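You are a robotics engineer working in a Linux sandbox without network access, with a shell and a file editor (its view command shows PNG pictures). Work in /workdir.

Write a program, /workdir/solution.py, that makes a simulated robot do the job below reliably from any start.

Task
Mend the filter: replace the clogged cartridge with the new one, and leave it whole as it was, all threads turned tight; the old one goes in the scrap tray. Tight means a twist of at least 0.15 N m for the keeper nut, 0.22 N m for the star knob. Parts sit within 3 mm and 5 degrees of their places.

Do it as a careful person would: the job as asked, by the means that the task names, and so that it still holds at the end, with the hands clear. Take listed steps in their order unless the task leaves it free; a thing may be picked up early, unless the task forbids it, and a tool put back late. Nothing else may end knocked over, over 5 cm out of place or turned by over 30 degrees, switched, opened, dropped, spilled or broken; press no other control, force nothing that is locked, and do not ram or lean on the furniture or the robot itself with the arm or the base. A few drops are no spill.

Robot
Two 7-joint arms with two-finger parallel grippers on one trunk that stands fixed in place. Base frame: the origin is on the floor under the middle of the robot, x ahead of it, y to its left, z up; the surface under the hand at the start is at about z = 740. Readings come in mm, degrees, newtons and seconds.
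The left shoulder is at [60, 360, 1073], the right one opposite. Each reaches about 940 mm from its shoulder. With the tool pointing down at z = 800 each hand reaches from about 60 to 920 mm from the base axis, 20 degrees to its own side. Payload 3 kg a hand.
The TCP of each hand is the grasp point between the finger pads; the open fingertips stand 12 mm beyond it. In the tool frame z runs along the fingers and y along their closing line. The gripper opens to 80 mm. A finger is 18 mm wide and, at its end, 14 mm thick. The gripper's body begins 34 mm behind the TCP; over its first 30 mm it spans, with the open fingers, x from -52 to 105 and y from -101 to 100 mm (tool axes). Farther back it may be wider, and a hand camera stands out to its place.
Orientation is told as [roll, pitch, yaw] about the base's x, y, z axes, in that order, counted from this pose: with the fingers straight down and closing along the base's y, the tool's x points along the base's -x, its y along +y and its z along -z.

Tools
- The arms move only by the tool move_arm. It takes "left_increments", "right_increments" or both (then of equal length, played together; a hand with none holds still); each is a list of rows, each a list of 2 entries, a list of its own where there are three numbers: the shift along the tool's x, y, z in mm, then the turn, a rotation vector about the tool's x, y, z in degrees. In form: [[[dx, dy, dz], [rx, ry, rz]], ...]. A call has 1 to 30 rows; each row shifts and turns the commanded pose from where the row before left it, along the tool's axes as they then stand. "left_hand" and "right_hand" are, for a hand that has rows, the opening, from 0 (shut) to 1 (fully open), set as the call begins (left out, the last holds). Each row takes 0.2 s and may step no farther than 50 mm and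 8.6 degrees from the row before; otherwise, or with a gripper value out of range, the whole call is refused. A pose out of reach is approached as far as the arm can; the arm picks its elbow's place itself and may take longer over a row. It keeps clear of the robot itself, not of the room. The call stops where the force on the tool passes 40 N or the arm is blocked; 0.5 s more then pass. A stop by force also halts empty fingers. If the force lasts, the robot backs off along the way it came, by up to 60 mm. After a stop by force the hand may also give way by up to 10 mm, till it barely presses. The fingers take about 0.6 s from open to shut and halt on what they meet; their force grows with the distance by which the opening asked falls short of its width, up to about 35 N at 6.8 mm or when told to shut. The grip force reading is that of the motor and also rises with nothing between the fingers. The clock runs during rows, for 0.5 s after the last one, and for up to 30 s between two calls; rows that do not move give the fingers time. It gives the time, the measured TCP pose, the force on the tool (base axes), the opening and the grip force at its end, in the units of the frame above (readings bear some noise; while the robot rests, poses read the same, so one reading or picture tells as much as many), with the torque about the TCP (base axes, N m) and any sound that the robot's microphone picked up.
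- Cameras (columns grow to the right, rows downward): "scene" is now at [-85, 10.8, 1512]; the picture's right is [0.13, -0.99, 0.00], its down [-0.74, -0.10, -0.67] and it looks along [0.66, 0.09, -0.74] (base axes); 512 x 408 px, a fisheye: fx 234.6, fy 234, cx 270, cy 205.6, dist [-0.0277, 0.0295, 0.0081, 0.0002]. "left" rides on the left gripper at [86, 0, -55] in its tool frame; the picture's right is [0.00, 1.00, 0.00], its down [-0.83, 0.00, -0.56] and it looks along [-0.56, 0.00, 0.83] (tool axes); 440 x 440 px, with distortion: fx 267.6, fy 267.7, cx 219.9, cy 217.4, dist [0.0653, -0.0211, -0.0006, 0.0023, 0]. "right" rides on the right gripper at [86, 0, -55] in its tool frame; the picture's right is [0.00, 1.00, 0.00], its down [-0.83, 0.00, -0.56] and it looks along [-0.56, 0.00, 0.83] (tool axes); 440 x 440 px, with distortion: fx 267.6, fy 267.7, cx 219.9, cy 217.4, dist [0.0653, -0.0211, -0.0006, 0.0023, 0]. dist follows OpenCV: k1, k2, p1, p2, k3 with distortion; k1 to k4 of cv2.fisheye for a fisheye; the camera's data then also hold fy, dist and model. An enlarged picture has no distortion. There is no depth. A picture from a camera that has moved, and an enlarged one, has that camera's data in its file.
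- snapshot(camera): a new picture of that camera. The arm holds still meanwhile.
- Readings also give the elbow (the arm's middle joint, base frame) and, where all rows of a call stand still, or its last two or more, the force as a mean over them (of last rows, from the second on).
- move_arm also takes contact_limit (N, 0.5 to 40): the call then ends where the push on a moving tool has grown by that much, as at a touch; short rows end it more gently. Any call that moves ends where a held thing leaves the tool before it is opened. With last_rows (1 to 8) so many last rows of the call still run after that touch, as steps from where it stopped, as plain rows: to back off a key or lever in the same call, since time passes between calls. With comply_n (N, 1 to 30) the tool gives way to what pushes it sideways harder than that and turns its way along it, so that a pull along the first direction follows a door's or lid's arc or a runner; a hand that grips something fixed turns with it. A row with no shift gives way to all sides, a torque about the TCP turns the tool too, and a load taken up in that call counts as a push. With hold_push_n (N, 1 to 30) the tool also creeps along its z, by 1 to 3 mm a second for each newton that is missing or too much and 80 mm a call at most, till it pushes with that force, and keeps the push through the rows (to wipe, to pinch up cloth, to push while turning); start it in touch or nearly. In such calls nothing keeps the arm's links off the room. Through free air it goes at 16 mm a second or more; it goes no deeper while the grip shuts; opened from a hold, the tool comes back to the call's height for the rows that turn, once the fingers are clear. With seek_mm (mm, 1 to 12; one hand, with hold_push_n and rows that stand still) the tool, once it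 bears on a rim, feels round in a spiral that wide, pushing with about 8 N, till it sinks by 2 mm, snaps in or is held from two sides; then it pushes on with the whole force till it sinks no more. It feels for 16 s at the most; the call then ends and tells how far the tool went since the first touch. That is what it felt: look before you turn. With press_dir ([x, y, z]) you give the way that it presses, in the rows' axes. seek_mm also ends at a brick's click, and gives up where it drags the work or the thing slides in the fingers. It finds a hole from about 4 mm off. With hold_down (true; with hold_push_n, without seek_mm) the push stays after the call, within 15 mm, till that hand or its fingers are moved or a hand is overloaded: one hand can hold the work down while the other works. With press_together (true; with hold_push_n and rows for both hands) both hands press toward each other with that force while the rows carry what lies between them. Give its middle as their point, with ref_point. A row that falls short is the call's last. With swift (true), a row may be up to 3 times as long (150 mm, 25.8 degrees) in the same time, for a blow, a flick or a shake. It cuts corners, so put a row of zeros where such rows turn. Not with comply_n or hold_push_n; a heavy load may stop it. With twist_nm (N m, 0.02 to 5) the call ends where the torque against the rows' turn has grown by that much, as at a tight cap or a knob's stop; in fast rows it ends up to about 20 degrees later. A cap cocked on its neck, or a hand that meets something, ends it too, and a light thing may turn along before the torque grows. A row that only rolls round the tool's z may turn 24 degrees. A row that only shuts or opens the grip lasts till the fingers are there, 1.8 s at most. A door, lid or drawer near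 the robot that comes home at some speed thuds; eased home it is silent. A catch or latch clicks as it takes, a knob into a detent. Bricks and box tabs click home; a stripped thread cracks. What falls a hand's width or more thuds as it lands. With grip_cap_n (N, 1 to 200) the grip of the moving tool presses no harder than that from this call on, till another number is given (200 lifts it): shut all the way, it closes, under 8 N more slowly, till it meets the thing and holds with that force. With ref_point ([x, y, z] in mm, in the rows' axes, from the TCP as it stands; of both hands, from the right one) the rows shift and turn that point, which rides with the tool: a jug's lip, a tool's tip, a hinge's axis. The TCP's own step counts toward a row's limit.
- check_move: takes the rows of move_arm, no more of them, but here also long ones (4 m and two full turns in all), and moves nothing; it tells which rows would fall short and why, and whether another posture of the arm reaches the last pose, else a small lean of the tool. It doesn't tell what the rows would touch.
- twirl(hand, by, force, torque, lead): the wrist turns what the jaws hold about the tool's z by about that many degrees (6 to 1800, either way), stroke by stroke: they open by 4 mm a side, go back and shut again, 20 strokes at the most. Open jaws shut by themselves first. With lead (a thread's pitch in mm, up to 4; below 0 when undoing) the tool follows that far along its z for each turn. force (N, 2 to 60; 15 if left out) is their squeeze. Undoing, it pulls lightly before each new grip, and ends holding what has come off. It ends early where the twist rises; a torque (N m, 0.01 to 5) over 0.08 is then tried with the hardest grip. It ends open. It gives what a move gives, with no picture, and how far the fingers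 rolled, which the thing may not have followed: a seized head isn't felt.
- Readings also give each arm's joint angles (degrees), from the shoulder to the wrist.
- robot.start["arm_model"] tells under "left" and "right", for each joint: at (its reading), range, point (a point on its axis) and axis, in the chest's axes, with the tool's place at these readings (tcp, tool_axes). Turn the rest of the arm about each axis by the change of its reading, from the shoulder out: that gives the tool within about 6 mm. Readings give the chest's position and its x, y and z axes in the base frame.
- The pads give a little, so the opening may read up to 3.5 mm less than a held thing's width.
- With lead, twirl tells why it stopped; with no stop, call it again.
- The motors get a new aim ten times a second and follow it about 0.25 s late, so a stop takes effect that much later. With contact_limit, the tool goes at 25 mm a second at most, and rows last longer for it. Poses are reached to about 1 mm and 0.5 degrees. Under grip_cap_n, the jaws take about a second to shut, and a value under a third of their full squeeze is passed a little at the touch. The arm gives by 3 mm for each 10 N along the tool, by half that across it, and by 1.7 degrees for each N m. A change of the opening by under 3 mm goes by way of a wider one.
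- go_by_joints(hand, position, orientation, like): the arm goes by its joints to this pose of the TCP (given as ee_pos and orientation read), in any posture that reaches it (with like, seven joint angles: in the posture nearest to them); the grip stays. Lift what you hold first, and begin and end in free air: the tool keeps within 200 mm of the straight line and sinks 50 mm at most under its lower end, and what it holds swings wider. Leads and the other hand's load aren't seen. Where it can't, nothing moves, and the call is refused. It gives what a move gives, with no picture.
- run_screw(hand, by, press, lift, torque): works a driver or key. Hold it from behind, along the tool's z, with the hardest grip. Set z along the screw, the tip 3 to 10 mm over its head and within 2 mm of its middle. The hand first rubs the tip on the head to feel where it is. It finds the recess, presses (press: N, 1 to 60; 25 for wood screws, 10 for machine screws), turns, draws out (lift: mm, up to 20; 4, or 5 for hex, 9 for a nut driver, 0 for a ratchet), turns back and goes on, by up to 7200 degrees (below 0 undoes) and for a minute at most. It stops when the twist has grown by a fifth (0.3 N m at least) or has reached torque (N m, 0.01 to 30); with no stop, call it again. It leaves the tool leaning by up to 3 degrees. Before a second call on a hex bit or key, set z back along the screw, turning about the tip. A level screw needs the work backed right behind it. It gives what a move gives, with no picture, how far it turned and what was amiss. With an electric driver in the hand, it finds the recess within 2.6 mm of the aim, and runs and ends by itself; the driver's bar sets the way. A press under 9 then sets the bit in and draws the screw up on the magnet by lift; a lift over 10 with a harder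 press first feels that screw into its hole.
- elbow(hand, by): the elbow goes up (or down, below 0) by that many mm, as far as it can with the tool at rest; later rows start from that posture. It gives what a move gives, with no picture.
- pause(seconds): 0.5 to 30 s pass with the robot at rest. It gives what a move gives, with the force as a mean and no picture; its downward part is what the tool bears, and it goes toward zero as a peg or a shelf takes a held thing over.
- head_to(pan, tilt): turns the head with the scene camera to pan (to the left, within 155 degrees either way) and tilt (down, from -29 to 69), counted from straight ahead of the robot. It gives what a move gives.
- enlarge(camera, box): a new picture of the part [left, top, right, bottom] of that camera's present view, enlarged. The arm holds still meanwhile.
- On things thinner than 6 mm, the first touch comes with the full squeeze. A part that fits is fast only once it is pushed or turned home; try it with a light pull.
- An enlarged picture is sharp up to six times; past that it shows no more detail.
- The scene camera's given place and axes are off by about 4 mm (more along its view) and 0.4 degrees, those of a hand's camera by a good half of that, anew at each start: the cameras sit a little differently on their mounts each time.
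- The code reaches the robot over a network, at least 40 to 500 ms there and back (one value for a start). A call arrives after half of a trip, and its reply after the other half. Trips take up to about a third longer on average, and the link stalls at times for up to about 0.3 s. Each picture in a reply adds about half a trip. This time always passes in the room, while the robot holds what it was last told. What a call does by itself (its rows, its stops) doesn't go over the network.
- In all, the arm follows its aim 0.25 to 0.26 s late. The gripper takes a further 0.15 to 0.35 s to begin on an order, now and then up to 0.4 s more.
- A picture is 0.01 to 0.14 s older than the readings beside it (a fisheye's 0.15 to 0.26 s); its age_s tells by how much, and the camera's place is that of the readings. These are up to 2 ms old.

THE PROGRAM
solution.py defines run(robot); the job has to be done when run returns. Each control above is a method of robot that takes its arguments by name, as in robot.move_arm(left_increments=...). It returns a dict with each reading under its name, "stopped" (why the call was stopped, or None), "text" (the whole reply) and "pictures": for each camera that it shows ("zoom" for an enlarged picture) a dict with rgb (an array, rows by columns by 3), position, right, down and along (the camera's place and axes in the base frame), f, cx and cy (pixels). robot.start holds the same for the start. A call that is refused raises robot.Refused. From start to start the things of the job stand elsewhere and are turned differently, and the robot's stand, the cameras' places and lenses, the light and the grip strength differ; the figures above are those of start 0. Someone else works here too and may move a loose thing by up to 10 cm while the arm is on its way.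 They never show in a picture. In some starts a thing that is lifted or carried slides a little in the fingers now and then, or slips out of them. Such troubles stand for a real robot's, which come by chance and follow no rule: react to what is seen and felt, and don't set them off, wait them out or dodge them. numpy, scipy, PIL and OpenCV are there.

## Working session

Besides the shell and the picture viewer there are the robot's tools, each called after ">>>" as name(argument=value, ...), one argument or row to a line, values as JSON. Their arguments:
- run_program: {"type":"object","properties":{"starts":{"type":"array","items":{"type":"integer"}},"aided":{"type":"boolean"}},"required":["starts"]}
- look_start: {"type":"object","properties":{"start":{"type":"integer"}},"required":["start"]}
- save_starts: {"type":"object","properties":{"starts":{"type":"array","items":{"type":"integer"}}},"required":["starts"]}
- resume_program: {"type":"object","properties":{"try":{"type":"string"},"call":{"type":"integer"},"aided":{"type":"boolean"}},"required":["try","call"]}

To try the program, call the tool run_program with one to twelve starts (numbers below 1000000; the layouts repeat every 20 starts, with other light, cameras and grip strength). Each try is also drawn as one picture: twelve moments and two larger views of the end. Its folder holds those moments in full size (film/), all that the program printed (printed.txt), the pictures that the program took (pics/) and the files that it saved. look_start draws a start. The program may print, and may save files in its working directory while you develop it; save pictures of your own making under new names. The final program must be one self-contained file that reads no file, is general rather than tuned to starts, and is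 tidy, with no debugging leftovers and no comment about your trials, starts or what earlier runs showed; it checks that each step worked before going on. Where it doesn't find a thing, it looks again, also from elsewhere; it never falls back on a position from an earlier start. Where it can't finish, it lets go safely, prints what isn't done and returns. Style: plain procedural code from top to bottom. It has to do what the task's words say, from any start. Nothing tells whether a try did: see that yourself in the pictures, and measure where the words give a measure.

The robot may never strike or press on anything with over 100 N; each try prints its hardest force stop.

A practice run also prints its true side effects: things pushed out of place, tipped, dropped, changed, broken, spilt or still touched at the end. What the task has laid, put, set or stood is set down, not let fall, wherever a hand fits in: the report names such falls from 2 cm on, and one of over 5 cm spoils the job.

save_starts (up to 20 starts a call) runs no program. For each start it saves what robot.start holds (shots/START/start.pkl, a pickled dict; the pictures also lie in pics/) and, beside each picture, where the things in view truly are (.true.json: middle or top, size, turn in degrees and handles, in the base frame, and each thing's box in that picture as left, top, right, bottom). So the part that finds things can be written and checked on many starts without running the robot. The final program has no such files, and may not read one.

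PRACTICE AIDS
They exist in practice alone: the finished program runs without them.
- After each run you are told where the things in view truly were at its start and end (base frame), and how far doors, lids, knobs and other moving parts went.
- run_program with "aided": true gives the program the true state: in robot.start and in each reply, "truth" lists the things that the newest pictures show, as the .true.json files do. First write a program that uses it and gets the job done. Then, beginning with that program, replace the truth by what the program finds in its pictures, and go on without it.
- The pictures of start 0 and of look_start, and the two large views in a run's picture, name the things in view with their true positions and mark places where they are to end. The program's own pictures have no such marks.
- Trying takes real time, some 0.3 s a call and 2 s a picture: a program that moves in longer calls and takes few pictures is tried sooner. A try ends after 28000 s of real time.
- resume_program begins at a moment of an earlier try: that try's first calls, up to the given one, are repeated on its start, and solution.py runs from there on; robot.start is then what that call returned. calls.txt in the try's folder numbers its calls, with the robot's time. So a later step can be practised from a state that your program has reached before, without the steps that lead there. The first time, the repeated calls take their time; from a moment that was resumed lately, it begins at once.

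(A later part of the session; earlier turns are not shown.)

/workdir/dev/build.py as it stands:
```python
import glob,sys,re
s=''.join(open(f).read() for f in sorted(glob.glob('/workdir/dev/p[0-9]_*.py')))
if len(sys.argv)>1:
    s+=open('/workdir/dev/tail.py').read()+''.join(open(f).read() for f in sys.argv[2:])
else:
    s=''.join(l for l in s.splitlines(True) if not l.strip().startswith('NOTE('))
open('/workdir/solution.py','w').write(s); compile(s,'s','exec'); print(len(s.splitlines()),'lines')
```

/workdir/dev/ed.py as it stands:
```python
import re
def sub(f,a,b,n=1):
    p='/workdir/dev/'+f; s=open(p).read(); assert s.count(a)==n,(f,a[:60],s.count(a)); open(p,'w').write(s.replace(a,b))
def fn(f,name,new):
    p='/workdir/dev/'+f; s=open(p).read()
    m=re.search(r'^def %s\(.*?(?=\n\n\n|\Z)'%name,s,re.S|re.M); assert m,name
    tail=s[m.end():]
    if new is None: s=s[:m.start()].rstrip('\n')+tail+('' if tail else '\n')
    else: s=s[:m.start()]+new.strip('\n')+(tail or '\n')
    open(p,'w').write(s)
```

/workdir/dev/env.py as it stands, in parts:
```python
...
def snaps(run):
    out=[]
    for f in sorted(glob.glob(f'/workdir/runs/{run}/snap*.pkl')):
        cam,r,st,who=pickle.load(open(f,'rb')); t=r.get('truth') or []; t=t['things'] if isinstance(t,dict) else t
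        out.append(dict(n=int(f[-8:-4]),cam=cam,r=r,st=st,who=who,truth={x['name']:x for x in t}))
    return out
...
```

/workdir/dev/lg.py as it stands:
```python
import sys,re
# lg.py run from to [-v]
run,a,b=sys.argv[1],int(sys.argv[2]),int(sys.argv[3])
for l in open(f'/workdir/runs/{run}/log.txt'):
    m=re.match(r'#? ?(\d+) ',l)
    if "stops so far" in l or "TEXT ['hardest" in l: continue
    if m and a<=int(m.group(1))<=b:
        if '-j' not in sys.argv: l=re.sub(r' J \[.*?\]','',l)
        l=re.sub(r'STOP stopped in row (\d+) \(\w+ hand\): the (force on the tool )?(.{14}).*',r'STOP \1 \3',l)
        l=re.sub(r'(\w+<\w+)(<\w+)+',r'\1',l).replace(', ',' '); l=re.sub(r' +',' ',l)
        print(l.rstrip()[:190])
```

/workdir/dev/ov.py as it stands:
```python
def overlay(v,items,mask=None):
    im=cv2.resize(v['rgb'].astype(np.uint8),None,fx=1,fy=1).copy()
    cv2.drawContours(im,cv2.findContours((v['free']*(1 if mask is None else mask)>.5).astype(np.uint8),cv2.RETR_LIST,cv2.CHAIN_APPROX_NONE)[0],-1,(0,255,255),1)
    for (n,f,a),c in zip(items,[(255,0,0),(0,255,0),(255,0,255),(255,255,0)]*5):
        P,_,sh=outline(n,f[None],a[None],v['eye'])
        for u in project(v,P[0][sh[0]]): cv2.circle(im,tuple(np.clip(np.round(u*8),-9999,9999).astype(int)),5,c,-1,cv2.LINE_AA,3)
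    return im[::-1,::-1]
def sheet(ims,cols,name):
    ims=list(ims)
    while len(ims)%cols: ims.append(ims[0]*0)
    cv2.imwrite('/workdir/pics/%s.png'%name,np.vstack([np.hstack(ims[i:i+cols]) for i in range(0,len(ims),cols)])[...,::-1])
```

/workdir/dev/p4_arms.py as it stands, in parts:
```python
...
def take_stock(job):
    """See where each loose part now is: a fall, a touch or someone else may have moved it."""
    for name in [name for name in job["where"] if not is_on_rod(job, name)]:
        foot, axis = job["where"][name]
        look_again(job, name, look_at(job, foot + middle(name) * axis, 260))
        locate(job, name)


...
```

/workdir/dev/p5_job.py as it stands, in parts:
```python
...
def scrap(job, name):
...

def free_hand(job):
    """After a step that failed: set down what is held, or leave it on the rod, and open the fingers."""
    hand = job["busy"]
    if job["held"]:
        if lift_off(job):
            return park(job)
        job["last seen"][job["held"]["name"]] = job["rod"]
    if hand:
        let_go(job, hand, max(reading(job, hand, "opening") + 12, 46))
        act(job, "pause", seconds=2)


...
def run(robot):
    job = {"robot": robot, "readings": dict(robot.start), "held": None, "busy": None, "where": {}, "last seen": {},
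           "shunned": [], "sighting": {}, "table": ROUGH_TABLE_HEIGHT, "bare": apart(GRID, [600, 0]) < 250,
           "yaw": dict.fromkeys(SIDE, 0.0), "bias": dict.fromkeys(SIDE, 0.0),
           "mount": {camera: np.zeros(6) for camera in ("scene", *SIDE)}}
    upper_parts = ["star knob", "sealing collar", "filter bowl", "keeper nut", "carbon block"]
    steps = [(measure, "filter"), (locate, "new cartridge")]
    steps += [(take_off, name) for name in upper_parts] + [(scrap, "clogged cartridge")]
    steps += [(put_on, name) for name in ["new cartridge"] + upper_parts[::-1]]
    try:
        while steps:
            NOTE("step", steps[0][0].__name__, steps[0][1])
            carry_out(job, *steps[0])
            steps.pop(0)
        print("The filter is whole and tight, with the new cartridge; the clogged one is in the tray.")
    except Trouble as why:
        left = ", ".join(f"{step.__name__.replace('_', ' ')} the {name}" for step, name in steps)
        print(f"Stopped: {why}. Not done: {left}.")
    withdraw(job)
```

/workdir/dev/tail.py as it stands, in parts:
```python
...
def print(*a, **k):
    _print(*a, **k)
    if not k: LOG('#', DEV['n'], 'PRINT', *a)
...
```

```bash
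cd /workdir && cat > /tmp/a.py <<'E'
exec(open('/workdir/dev/env.py').read())
import re
fin={21:-82,26:-75,35:-103,28:-95,29:-83,16:-117,17:-85,18:-82,39:-81,30:-92,32:-115}
for k,a in sorted(fin.items(),key=lambda x:-x[1]):
    run='021_start%d'%k; s=[s for s in snaps(run) if 'star knob' in s['truth']][-1]; t=s['truth']['star knob']
    key=[q for q in t if 'turn' in q or 'yaw' in q][0]
    L=open(f'/workdir/runs/{run}/log.txt').read().split('step put_on star')[1]
    T=np.array([[float(x) for x in m.split()] for m in re.findall(r'tight star knob \[(.*?)\]',L)])
    ys=re.findall(r'stroke<screw_on\S* l \[.*?\] \[.*?, .*?, (.*?)\] .*? Tz (\S+) op (\S+) .*?\] ?(STOP)?',L)
    ys=[y for y in ys if float(y[2])<40]
    print(k,'put',t[key],'final',a,'diff',a-t[key],'strokes',len(ys),[y[:2] for y in ys if y[3]],'steps',len(T),'first',T[:,0],'rms last3',np.sqrt((T[-3:]**2).mean()).round(2))
E
python3 /tmp/a.py; python3 dev/lg.py 021_start16 60 70 | cut -c1-130
```

```text
26 put -51.0 final -75 diff -24.0 strokes 11 [('-117.2', '-0.03')] steps 15 first [0.13 0.13 0.19 0.23 0.27 0.27 0.33 0.33 0.42 0.27 0.19 0.2  0.02 0.41 0.57] rms last3 0.27
39 put -55.0 final -81 diff -26.0 strokes 11 [('-124.9', '-0.07')] steps 15 first [0.13 0.15 0.13 0.26 0.27 0.25 0.29 0.3  0.1  0.   0.22 0.26 0.48 0.52 0.51] rms last3 0.34
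21 put -55.0 final -82 diff -27.0 strokes 11 [('-126.7', '-0.04')] steps 9 first [0.13 0.18 0.19 0.27 0.35 0.44 0.23 0.33 0.61] rms last3 0.3
18 put -59.0 final -82 diff -23.0 strokes 11 [('-114.1', '0.03')] steps 9 first [0.19 0.15 0.1  0.25 0.2  0.3  0.31 0.38 0.43] rms last3 0.27
29 put -60.0 final -83 diff -23.0 strokes 11 [('-112.6', '-0.02')] steps 9 first [0.12 0.17 0.28 0.3  0.32 0.39 0.4  0.32 0.45] rms last3 0.26
17 put -65.0 final -85 diff -20.0 strokes 11 [('-112.2', '0.02')] steps 8 first [0.07 0.17 0.16 0.23 0.28 0.32 0.38 0.48] rms last3 0.27
30 put -72.0 final -92 diff -20.0 strokes 11 [('-122.9', '-0.01')] steps 9 first [0.01 0.09 0.19 0.17 0.13 0.17 0.38 0.47 0.45] rms last3 0.28
28 put -71.0 final -95 diff -24.0 strokes 11 [('-119.4', '-0.08')] steps 10 first [0.18 0.18 0.22 0.25 0.19 0.12 0.25 0.44 0.51 0.54] rms last3 0.31
35 put -72.0 final -103 diff -31.0 strokes 11 [('-124.3', '-0.12')] steps 13 first [0.15 0.17 0.14 0.24 0.27 0.3  0.25 0.23 0.29 0.35 0.33 0.18 0.75] rms last3 0.42
32 put -90.0 final -115 diff -25.0 strokes 11 [('-129.6', '0.0')] steps 16 first [0.17 0.14 0.19 0.21 0.2  0.2  0.36 0.46 0.27 0.16 0.15 0.08 0.03 0.44 0.1  0.45] rms last3 0.23
16 put -91.0 final -117 diff -26.0 strokes 11 [('-125.7', '0.04')] steps 8 first [0.14 0.19 0.18 0.23 0.34 0.37 0.26 0.4 ] rms last3 0.32
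# 60 loose new cartridge 0.66/0.66 [ 0.9 -0.9 0.9] t0 | 0.47/0.47 [0.4 2.5 1.9] t90 TRUE ([652.0 225.0 765.0] 0)
# 60 loose new cartridge 0.12/0.21 [-234.9 408.5 0.9] t0 | 0.03/0.21 [-259.5 452.7 1.9] t90 TRUE ([652.0 225.0 765.0] 0)
# 60 loose new cartridge 0.07/0.16 [-238.9 306.2 0.9] t0 | 0.11/0.20 [-251.1 284.2 1.9] t90 TRUE ([652.0 225.0 765.0] 0)
# 60 loose new cartridge 0.09/0.16 [-283.5 381.7 0.9] t0 | 0.24/0.24 [-251.4 405.8 1.9] t90 TRUE ([652.0 225.0 765.0] 0)
62 102.8 travel<take_up l [652.8 239.2 859.4] [0.2 -0.3 -93.0] F [0.8 0.4 -0.3] Tz -0.02 op 80.0
# 63 loose new cartridge 0.80/0.80 [ 0.4 -0.5 0.9] t0 | 0.43/0.43 [ 5. -17.9 1.9] t90 TRUE ([652.0 225.0 765.0] 0)
# 63 step take_off star knob t 102.8
65 107.3 travel<go l [687.9 99.1 953.8] [0.3 0.3 -22.5] F [1.0 0.4 -0.4] Tz -0.01 op 54.8
66 108.6 settle<reach_round l [685.2 100.0 951.8] [-0.2 0.1 -22.5] F [0.2 -0.2 0.8] Tz -0.05 op 54.8
67 111.5 reach_round<pull_off l [685.8 99.8 921.9] [-0.2 0.1 -22.6] F [0.8 0.2 -0.6] Tz 0.0 op 54.8
# 68 hand star knob 0.00/0.00 [0.2 0.2 0.9] t0 | 0.00/0.60 [0.7 0.2 0.9] t0 TRUE ([685.0 100.0 914.0] 0)
69 117.1 settle<unscrew l [684.4 100.3 921.9] [0.3 0.4 -152.5] F [0.6 0.2 -1.2] Tz 0.03 op 54.8
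70 118.3 settle<unscrew l [685.8 100.6 920.9] [-0.4 0.2 -152.4] F [-0.4 0.0 0.6] Tz 0.02 op 54.8
```

```bash
cd /workdir && cat > /tmp/e4.py <<'E'
exec(open('/workdir/dev/ed.py').read())
sub('p5_job.py','''def free_hand(job):''','''def recheck(job, name):
    """See that the scrapped part still lies in the tray, and bring it back if not."""
    take_stock(job)
    scrap(job, name)


def free_hand(job):''')
sub('p5_job.py','''    steps += [(put_on, name) for name in ["new cartridge"] + upper_parts[::-1]]
''','''    steps += [(put_on, name) for name in ["new cartridge"] + upper_parts[::-1]] + [(recheck, "clogged cartridge")]
''')
E
python3 /tmp/e4.py; python3 dev/build.py dev
```

```text
1525 lines
```

>>> run_program(
  starts=[27,40,42,43,44,45,47,51,53,54,58,59],
  aided=true,
)

```text
start 27: the program ran to its end; ended at 1601 s after 758 calls; force stops 0; side effects: none; picture: runs/022_start27/film.png
truly, at the start (base frame, mm): new cartridge middle [812.0, 176.0, 765.0], turned -159.0 degrees; carbon block middle [735.0, 50.0, 838.0], turned -90.0 degrees; filter bowl middle [735.0, 50.0, 833.0], turned -90.0 degrees; sealing collar middle [735.0, 50.0, 901.0], turned -90.0 degrees; star knob middle [735.0, 50.0, 914.0], turned -90.0 degrees; clogged cartridge middle [735.0, 50.0, 795.0], turned -90.0 degrees; scrap top [750.0, -220.0, 744.0], turned -90.0 degrees; scrap tray middle [750.0, -220.0, 752.0], turned -90.0 degrees
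truly, at the end (base frame, mm): new cartridge middle [735.0, 51.0, 795.0], turned -157.0 degrees; carbon block middle [734.0, 51.0, 838.0], turned -90.0 degrees; filter bowl middle [734.0, 50.0, 833.0], turned 168.0 degrees; star knob middle [735.0, 50.0, 914.0], turned -45.0 degrees; clogged cartridge middle [752.0, -236.0, 769.0], turned -82.0 degrees; scrap top [750.0, -220.0, 744.0], turned -90.0 degrees
The keeper nut is tight: 0.37 N m.
Setback: the filter bowl slipped out of the fingers.
Setback: the star knob slipped out of the fingers.
The star knob is tight: 0.40 N m.
The filter is whole and tight, with the new cartridge; the clogged one is in the tray.

start 40: the program ran to its end; ended at 1537 s after 627 calls; force stops 0; side effects: none; picture: runs/022_start40/film.png
truly, at the start (base frame, mm): new cartridge middle [655.0, 234.0, 765.0], turned 123.0 degrees; carbon block middle [685.0, 0.0, 838.0], turned -90.0 degrees; filter bowl middle [685.0, 0.0, 833.0], turned -90.0 degrees; sealing collar middle [685.0, 0.0, 901.0], turned -90.0 degrees; star knob middle [685.0, 0.0, 914.0], turned -90.0 degrees; clogged cartridge middle [685.0, 0.0, 795.0], turned -90.0 degrees; scrap top [700.0, -270.0, 744.0], turned -90.0 degrees; scrap tray middle [700.0, -270.0, 752.0], turned -90.0 degrees
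truly, at the end (base frame, mm): new cartridge middle [684.0, 0.0, 795.0], turned 123.0 degrees; carbon block middle [685.0, 1.0, 838.0], turned -90.0 degrees; filter bowl middle [685.0, 0.0, 833.0], turned -114.0 degrees; sealing collar middle [685.0, 0.0, 901.0], turned -91.0 degrees; star knob middle [685.0, 0.0, 914.0], turned -91.0 degrees; clogged cartridge middle [700.0, -287.0, 769.0], turned -83.0 degrees; scrap top [700.0, -270.0, 744.0], turned -90.0 degrees
The keeper nut is tight: 0.34 N m.
The star knob is tight: 0.38 N m.
The filter is whole and tight, with the new cartridge; the clogged one is in the tray.

start 42: the program ran to its end; ended at 1644 s after 692 calls; force stops 0; side effects: none; picture: runs/022_start42/film.png
truly, at the start (base frame, mm): new cartridge middle [711.0, 149.0, 765.0], turned -49.0 degrees; carbon block middle [685.0, 50.0, 838.0], turned -90.0 degrees; filter bowl middle [685.0, 50.0, 833.0], turned -90.0 degrees; sealing collar middle [685.0, 50.0, 901.0], turned -90.0 degrees; star knob middle [685.0, 50.0, 914.0], turned -90.0 degrees; clogged cartridge middle [685.0, 50.0, 795.0], turned -90.0 degrees; scrap top [700.0, -220.0, 744.0], turned -90.0 degrees; scrap tray middle [700.0, -220.0, 752.0], turned -90.0 degrees
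truly, at the end (base frame, mm): new cartridge middle [686.0, 50.0, 795.0], turned -57.0 degrees; carbon block middle [686.0, 50.0, 838.0], turned -91.0 degrees; filter bowl middle [686.0, 50.0, 833.0], turned -114.0 degrees; star knob middle [685.0, 50.0, 914.0], turned -93.0 degrees; clogged cartridge middle [698.0, -237.0, 769.0], turned -83.0 degrees; scrap top [700.0, -220.0, 744.0], turned -90.0 degrees
The keeper nut is tight: 0.32 N m.
The star knob is tight: 0.38 N m.
The filter is whole and tight, with the new cartridge; the clogged one is in the tray.

start 43: the program ran to its end; ended at 1587 s after 719 calls; force stops 0; side effects: none; picture: runs/022_start43/film.png
truly, at the start (base frame, mm): new cartridge middle [744.0, 147.0, 765.0], turned -101.0 degrees; carbon block middle [685.0, 0.0, 838.0], turned -90.0 degrees; filter bowl middle [685.0, 0.0, 833.0], turned -90.0 degrees; sealing collar middle [685.0, 0.0, 901.0], turned -90.0 degrees; star knob middle [685.0, 0.0, 914.0], turned -90.0 degrees; clogged cartridge middle [685.0, 0.0, 795.0], turned -90.0 degrees; scrap top [700.0, -270.0, 744.0], turned -90.0 degrees; scrap tray middle [700.0, -270.0, 752.0], turned -90.0 degrees
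truly, at the end (base frame, mm): new cartridge middle [684.0, 0.0, 795.0], turned -100.0 degrees; carbon block middle [685.0, 1.0, 838.0], turned -90.0 degrees; filter bowl middle [685.0, -1.0, 833.0], turned -116.0 degrees; star knob middle [685.0, 0.0, 914.0], turned -75.0 degrees; clogged cartridge middle [701.0, -287.0, 769.0], turned -81.0 degrees; scrap top [700.0, -270.0, 744.0], turned -90.0 degrees
Setback: the filter bowl slipped out of the fingers.
Setback: the keeper nut slipped out of the fingers.
The keeper nut is tight: 0.32 N m.
The star knob is tight: 0.41 N m.
The filter is whole and tight, with the new cartridge; the clogged one is in the tray.

start 44: the program ran to its end; ended at 1569 s after 644 calls; force stops 0; side effects: none; picture: runs/022_start44/film.png
truly, at the start (base frame, mm): new cartridge middle [678.0, 385.0, 765.0], turned -104.0 degrees; carbon block middle [685.0, 100.0, 838.0], turned -90.0 degrees; filter bowl middle [685.0, 100.0, 833.0], turned -90.0 degrees; sealing collar middle [685.0, 100.0, 901.0], turned -90.0 degrees; star knob middle [685.0, 100.0, 914.0], turned -90.0 degrees; clogged cartridge middle [685.0, 100.0, 795.0], turned -90.0 degrees; scrap top [700.0, -170.0, 744.0], turned -90.0 degrees; scrap tray middle [700.0, -170.0, 752.0], turned -90.0 degrees
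truly, at the end (base frame, mm): new cartridge middle [684.0, 101.0, 795.0], turned -105.0 degrees; carbon block middle [684.0, 101.0, 838.0], turned -89.0 degrees; filter bowl middle [686.0, 101.0, 833.0], turned -122.0 degrees; star knob middle [685.0, 100.0, 914.0], turned -91.0 degrees; clogged cartridge middle [710.0, -189.0, 769.0], turned -75.0 degrees; scrap top [700.0, -170.0, 744.0], turned -90.0 degrees
The keeper nut is tight: 0.33 N m.
The star knob is tight: 0.60 N m.
The filter is whole and tight, with the new cartridge; the clogged one is in the tray.

start 45: the program ran to its end; ended at 1438 s after 652 calls; force stops 0; side effects: none; picture: runs/022_start45/film.png
truly, at the start (base frame, mm): new cartridge middle [512.0, 215.0, 765.0], turned -130.0 degrees; carbon block middle [635.0, 150.0, 838.0], turned -90.0 degrees; filter bowl middle [635.0, 150.0, 833.0], turned -90.0 degrees; sealing collar middle [635.0, 150.0, 901.0], turned -90.0 degrees; star knob middle [635.0, 150.0, 914.0], turned -90.0 degrees; clogged cartridge middle [635.0, 150.0, 795.0], turned -90.0 degrees; scrap top [650.0, -120.0, 744.0], turned -90.0 degrees
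truly, at the end (base frame, mm): new cartridge middle [634.0, 150.0, 795.0], turned -126.0 degrees; carbon block middle [636.0, 150.0, 838.0], turned -92.0 degrees; filter bowl middle [636.0, 150.0, 833.0], turned -118.0 degrees; star knob middle [635.0, 150.0, 914.0], turned -86.0 degrees; clogged cartridge middle [654.0, -136.0, 769.0], turned -85.0 degrees; scrap top [650.0, -120.0, 744.0], turned -90.0 degrees
Setback: the right arm did not get through: out of reach.
The keeper nut is tight: 0.40 N m.
The star knob is tight: 0.40 N m.
The filter is whole and tight, with the new cartridge; the clogged one is in the tray.

start 47: the program ran to its end; ended at 1786 s after 811 calls; force stops 0; side effects: none; picture: runs/022_start47/film.png
truly, at the start (base frame, mm): new cartridge middle [812.0, 176.0, 765.0], turned -159.0 degrees; carbon block middle [735.0, 50.0, 838.0], turned -90.0 degrees; filter bowl middle [735.0, 50.0, 833.0], turned -90.0 degrees; sealing collar middle [735.0, 50.0, 901.0], turned -90.0 degrees; star knob middle [735.0, 50.0, 914.0], turned -90.0 degrees; clogged cartridge middle [735.0, 50.0, 795.0], turned -90.0 degrees; scrap top [750.0, -220.0, 744.0], turned -90.0 degrees
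truly, at the end (base frame, mm): new cartridge middle [735.0, 49.0, 795.0], turned -163.0 degrees; carbon block middle [736.0, 50.0, 838.0], turned -90.0 degrees; filter bowl middle [734.0, 51.0, 833.0], turned -115.0 degrees; star knob middle [735.0, 50.0, 914.0], turned 71.0 degrees; clogged cartridge middle [752.0, -236.0, 769.0], turned -82.0 degrees; scrap top [750.0, -220.0, 744.0], turned -90.0 degrees
Setback: the keeper nut slipped out of the fingers.
The keeper nut is tight: 0.46 N m.
Setback: the star knob slipped out of the fingers.
The star knob is tight: 0.38 N m.
The filter is whole and tight, with the new cartridge; the clogged one is in the tray.

start 51: the program ran to its end; ended at 1654 s after 678 calls; force stops 0; side effects: none; picture: runs/022_start51/film.png
truly, at the start (base frame, mm): new cartridge middle [592.0, 263.0, 765.0], turned -52.0 degrees; carbon block middle [735.0, 100.0, 838.0], turned -90.0 degrees; filter bowl middle [735.0, 100.0, 833.0], turned -90.0 degrees; sealing collar middle [735.0, 100.0, 901.0], turned -90.0 degrees; star knob middle [735.0, 100.0, 914.0], turned -90.0 degrees; clogged cartridge middle [735.0, 100.0, 795.0], turned -90.0 degrees; scrap top [750.0, -170.0, 744.0], turned -90.0 degrees
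truly, at the end (base frame, mm): new cartridge middle [736.0, 100.0, 795.0], turned -52.0 degrees; carbon block middle [736.0, 100.0, 838.0], turned -92.0 degrees; filter bowl middle [735.0, 99.0, 833.0], turned -117.0 degrees; sealing collar middle [735.0, 100.0, 901.0], turned -91.0 degrees; star knob middle [735.0, 100.0, 914.0], turned -79.0 degrees; clogged cartridge middle [751.0, -185.0, 769.0], turned -83.0 degrees; scrap top [750.0, -170.0, 744.0], turned -90.0 degrees
The keeper nut is tight: 0.34 N m.
The star knob is tight: 0.44 N m.
The filter is whole and tight, with the new cartridge; the clogged one is in the tray.

start 53: the program ran to its end; ended at 1472 s after 642 calls; force stops 0; side effects: none; picture: runs/022_start53/film.png
truly, at the start (base frame, mm): new cartridge middle [559.0, 68.0, 765.0], turned -168.0 degrees; carbon block middle [685.0, 100.0, 838.0], turned -90.0 degrees; filter bowl middle [685.0, 100.0, 833.0], turned -90.0 degrees; sealing collar middle [685.0, 100.0, 901.0], turned -90.0 degrees; star knob middle [685.0, 100.0, 914.0], turned -90.0 degrees; clogged cartridge middle [685.0, 100.0, 795.0], turned -90.0 degrees; scrap top [700.0, -170.0, 744.0], turned -90.0 degrees
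truly, at the end (base frame, mm): new cartridge middle [686.0, 100.0, 795.0], turned -168.0 degrees; carbon block middle [685.0, 101.0, 838.0], turned -90.0 degrees; filter bowl middle [686.0, 100.0, 833.0], turned -120.0 degrees; star knob middle [685.0, 100.0, 914.0], turned -88.0 degrees; clogged cartridge middle [700.0, -186.0, 769.0], turned -83.0 degrees; scrap top [700.0, -170.0, 744.0], turned -90.0 degrees
The keeper nut is tight: 0.42 N m.
The star knob is tight: 0.42 N m.
The filter is whole and tight, with the new cartridge; the clogged one is in the tray.

start 54: the program ran to its end; ended at 1420 s after 653 calls; force stops 0; side effects: none; picture: runs/022_start54/film.png
truly, at the start (base frame, mm): new cartridge middle [485.0, 120.0, 765.0], turned -49.0 degrees; carbon block middle [685.0, 50.0, 838.0], turned -90.0 degrees; filter bowl middle [685.0, 50.0, 833.0], turned -90.0 degrees; sealing collar middle [685.0, 50.0, 901.0], turned -90.0 degrees; star knob middle [685.0, 50.0, 914.0], turned -90.0 degrees; clogged cartridge middle [685.0, 50.0, 795.0], turned -90.0 degrees; scrap top [700.0, -220.0, 744.0], turned -90.0 degrees; scrap tray middle [700.0, -220.0, 752.0], turned -90.0 degrees
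truly, at the end (base frame, mm): new cartridge middle [684.0, 50.0, 795.0], turned -50.0 degrees; carbon block middle [685.0, 51.0, 838.0], turned -90.0 degrees; filter bowl middle [686.0, 50.0, 833.0], turned -107.0 degrees; star knob middle [685.0, 50.0, 914.0], turned -80.0 degrees; clogged cartridge middle [697.0, -235.0, 769.0], turned -83.0 degrees; scrap top [700.0, -220.0, 744.0], turned -90.0 degrees
The keeper nut is tight: 0.31 N m.
Setback: the sealing collar slipped out of the fingers.
The star knob is tight: 0.42 N m.
The filter is whole and tight, with the new cartridge; the clogged one is in the tray.

start 58: the program ran to its end; ended at 1505 s after 649 calls; force stops 0; side effects: none; picture: runs/022_start58/film.png
truly, at the start (base frame, mm): new cartridge middle [655.0, 167.0, 765.0], turned 40.0 degrees; carbon block middle [685.0, 0.0, 838.0], turned -90.0 degrees; filter bowl middle [685.0, 0.0, 833.0], turned -90.0 degrees; sealing collar middle [685.0, 0.0, 901.0], turned -90.0 degrees; star knob middle [685.0, 0.0, 914.0], turned -90.0 degrees; clogged cartridge middle [685.0, 0.0, 795.0], turned -90.0 degrees; scrap top [700.0, -270.0, 744.0], turned -90.0 degrees; scrap tray middle [700.0, -270.0, 752.0], turned -90.0 degrees
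truly, at the end (base frame, mm): new cartridge middle [686.0, 0.0, 795.0], turned 39.0 degrees; carbon block middle [684.0, 1.0, 838.0], turned 67.0 degrees; filter bowl middle [686.0, 0.0, 833.0], turned -117.0 degrees; star knob middle [685.0, 0.0, 914.0], turned -96.0 degrees; clogged cartridge middle [701.0, -287.0, 769.0], turned -83.0 degrees; scrap top [700.0, -270.0, 744.0], turned -90.0 degrees
Setback: the carbon block slipped out of the fingers.
The keeper nut is tight: 0.43 N m.
The star knob is tight: 0.40 N m.
The filter is whole and tight, with the new cartridge; the clogged one is in the tray.

start 59: the program ran to its end; ended at 1460 s after 629 calls; force stops 0; side effects: none; picture: runs/022_start59/film.png
truly, at the start (base frame, mm): new cartridge middle [545.0, 196.0, 765.0], turned 142.0 degrees; carbon block middle [635.0, -50.0, 838.0], turned -90.0 degrees; filter bowl middle [635.0, -50.0, 833.0], turned -90.0 degrees; sealing collar middle [635.0, -50.0, 901.0], turned -90.0 degrees; star knob middle [635.0, -50.0, 914.0], turned -90.0 degrees; clogged cartridge middle [635.0, -50.0, 795.0], turned -90.0 degrees; scrap top [650.0, -320.0, 744.0], turned -90.0 degrees
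truly, at the end (base frame, mm): new cartridge middle [635.0, -49.0, 795.0], turned 141.0 degrees; carbon block middle [636.0, -49.0, 838.0], turned -90.0 degrees; filter bowl middle [634.0, -50.0, 833.0], turned -111.0 degrees; sealing collar middle [634.0, -49.0, 901.0], turned -88.0 degrees; star knob middle [635.0, -50.0, 914.0], turned -87.0 degrees; clogged cartridge middle [651.0, -336.0, 769.0], turned -82.0 degrees; scrap top [650.0, -320.0, 744.0], turned -90.0 degrees
The keeper nut is tight: 0.32 N m.
The star knob is tight: 0.39 N m.
The filter is whole and tight, with the new cartridge; the clogged one is in the tray.
```

```bash
cd /workdir && python3 dev/build.py && cp solution.py dev/good_022.py && wc -l solution.py && grep -il "leant" runs/022*/log.txt; grep -n -i "out of reach" runs/022_start45/log.txt | head
```

```text
1458 lines
1458 solution.py
255:# 256 TEXT ['right hand out of reach, approached as far as the arm can: row 16 (row 16: joint 5 at its end (1 is at the shoulder); short by 5.0 mm and 1.0 degrees)']
256:# 256 PRINT Setback: the right arm did not get through: out of reach.
```

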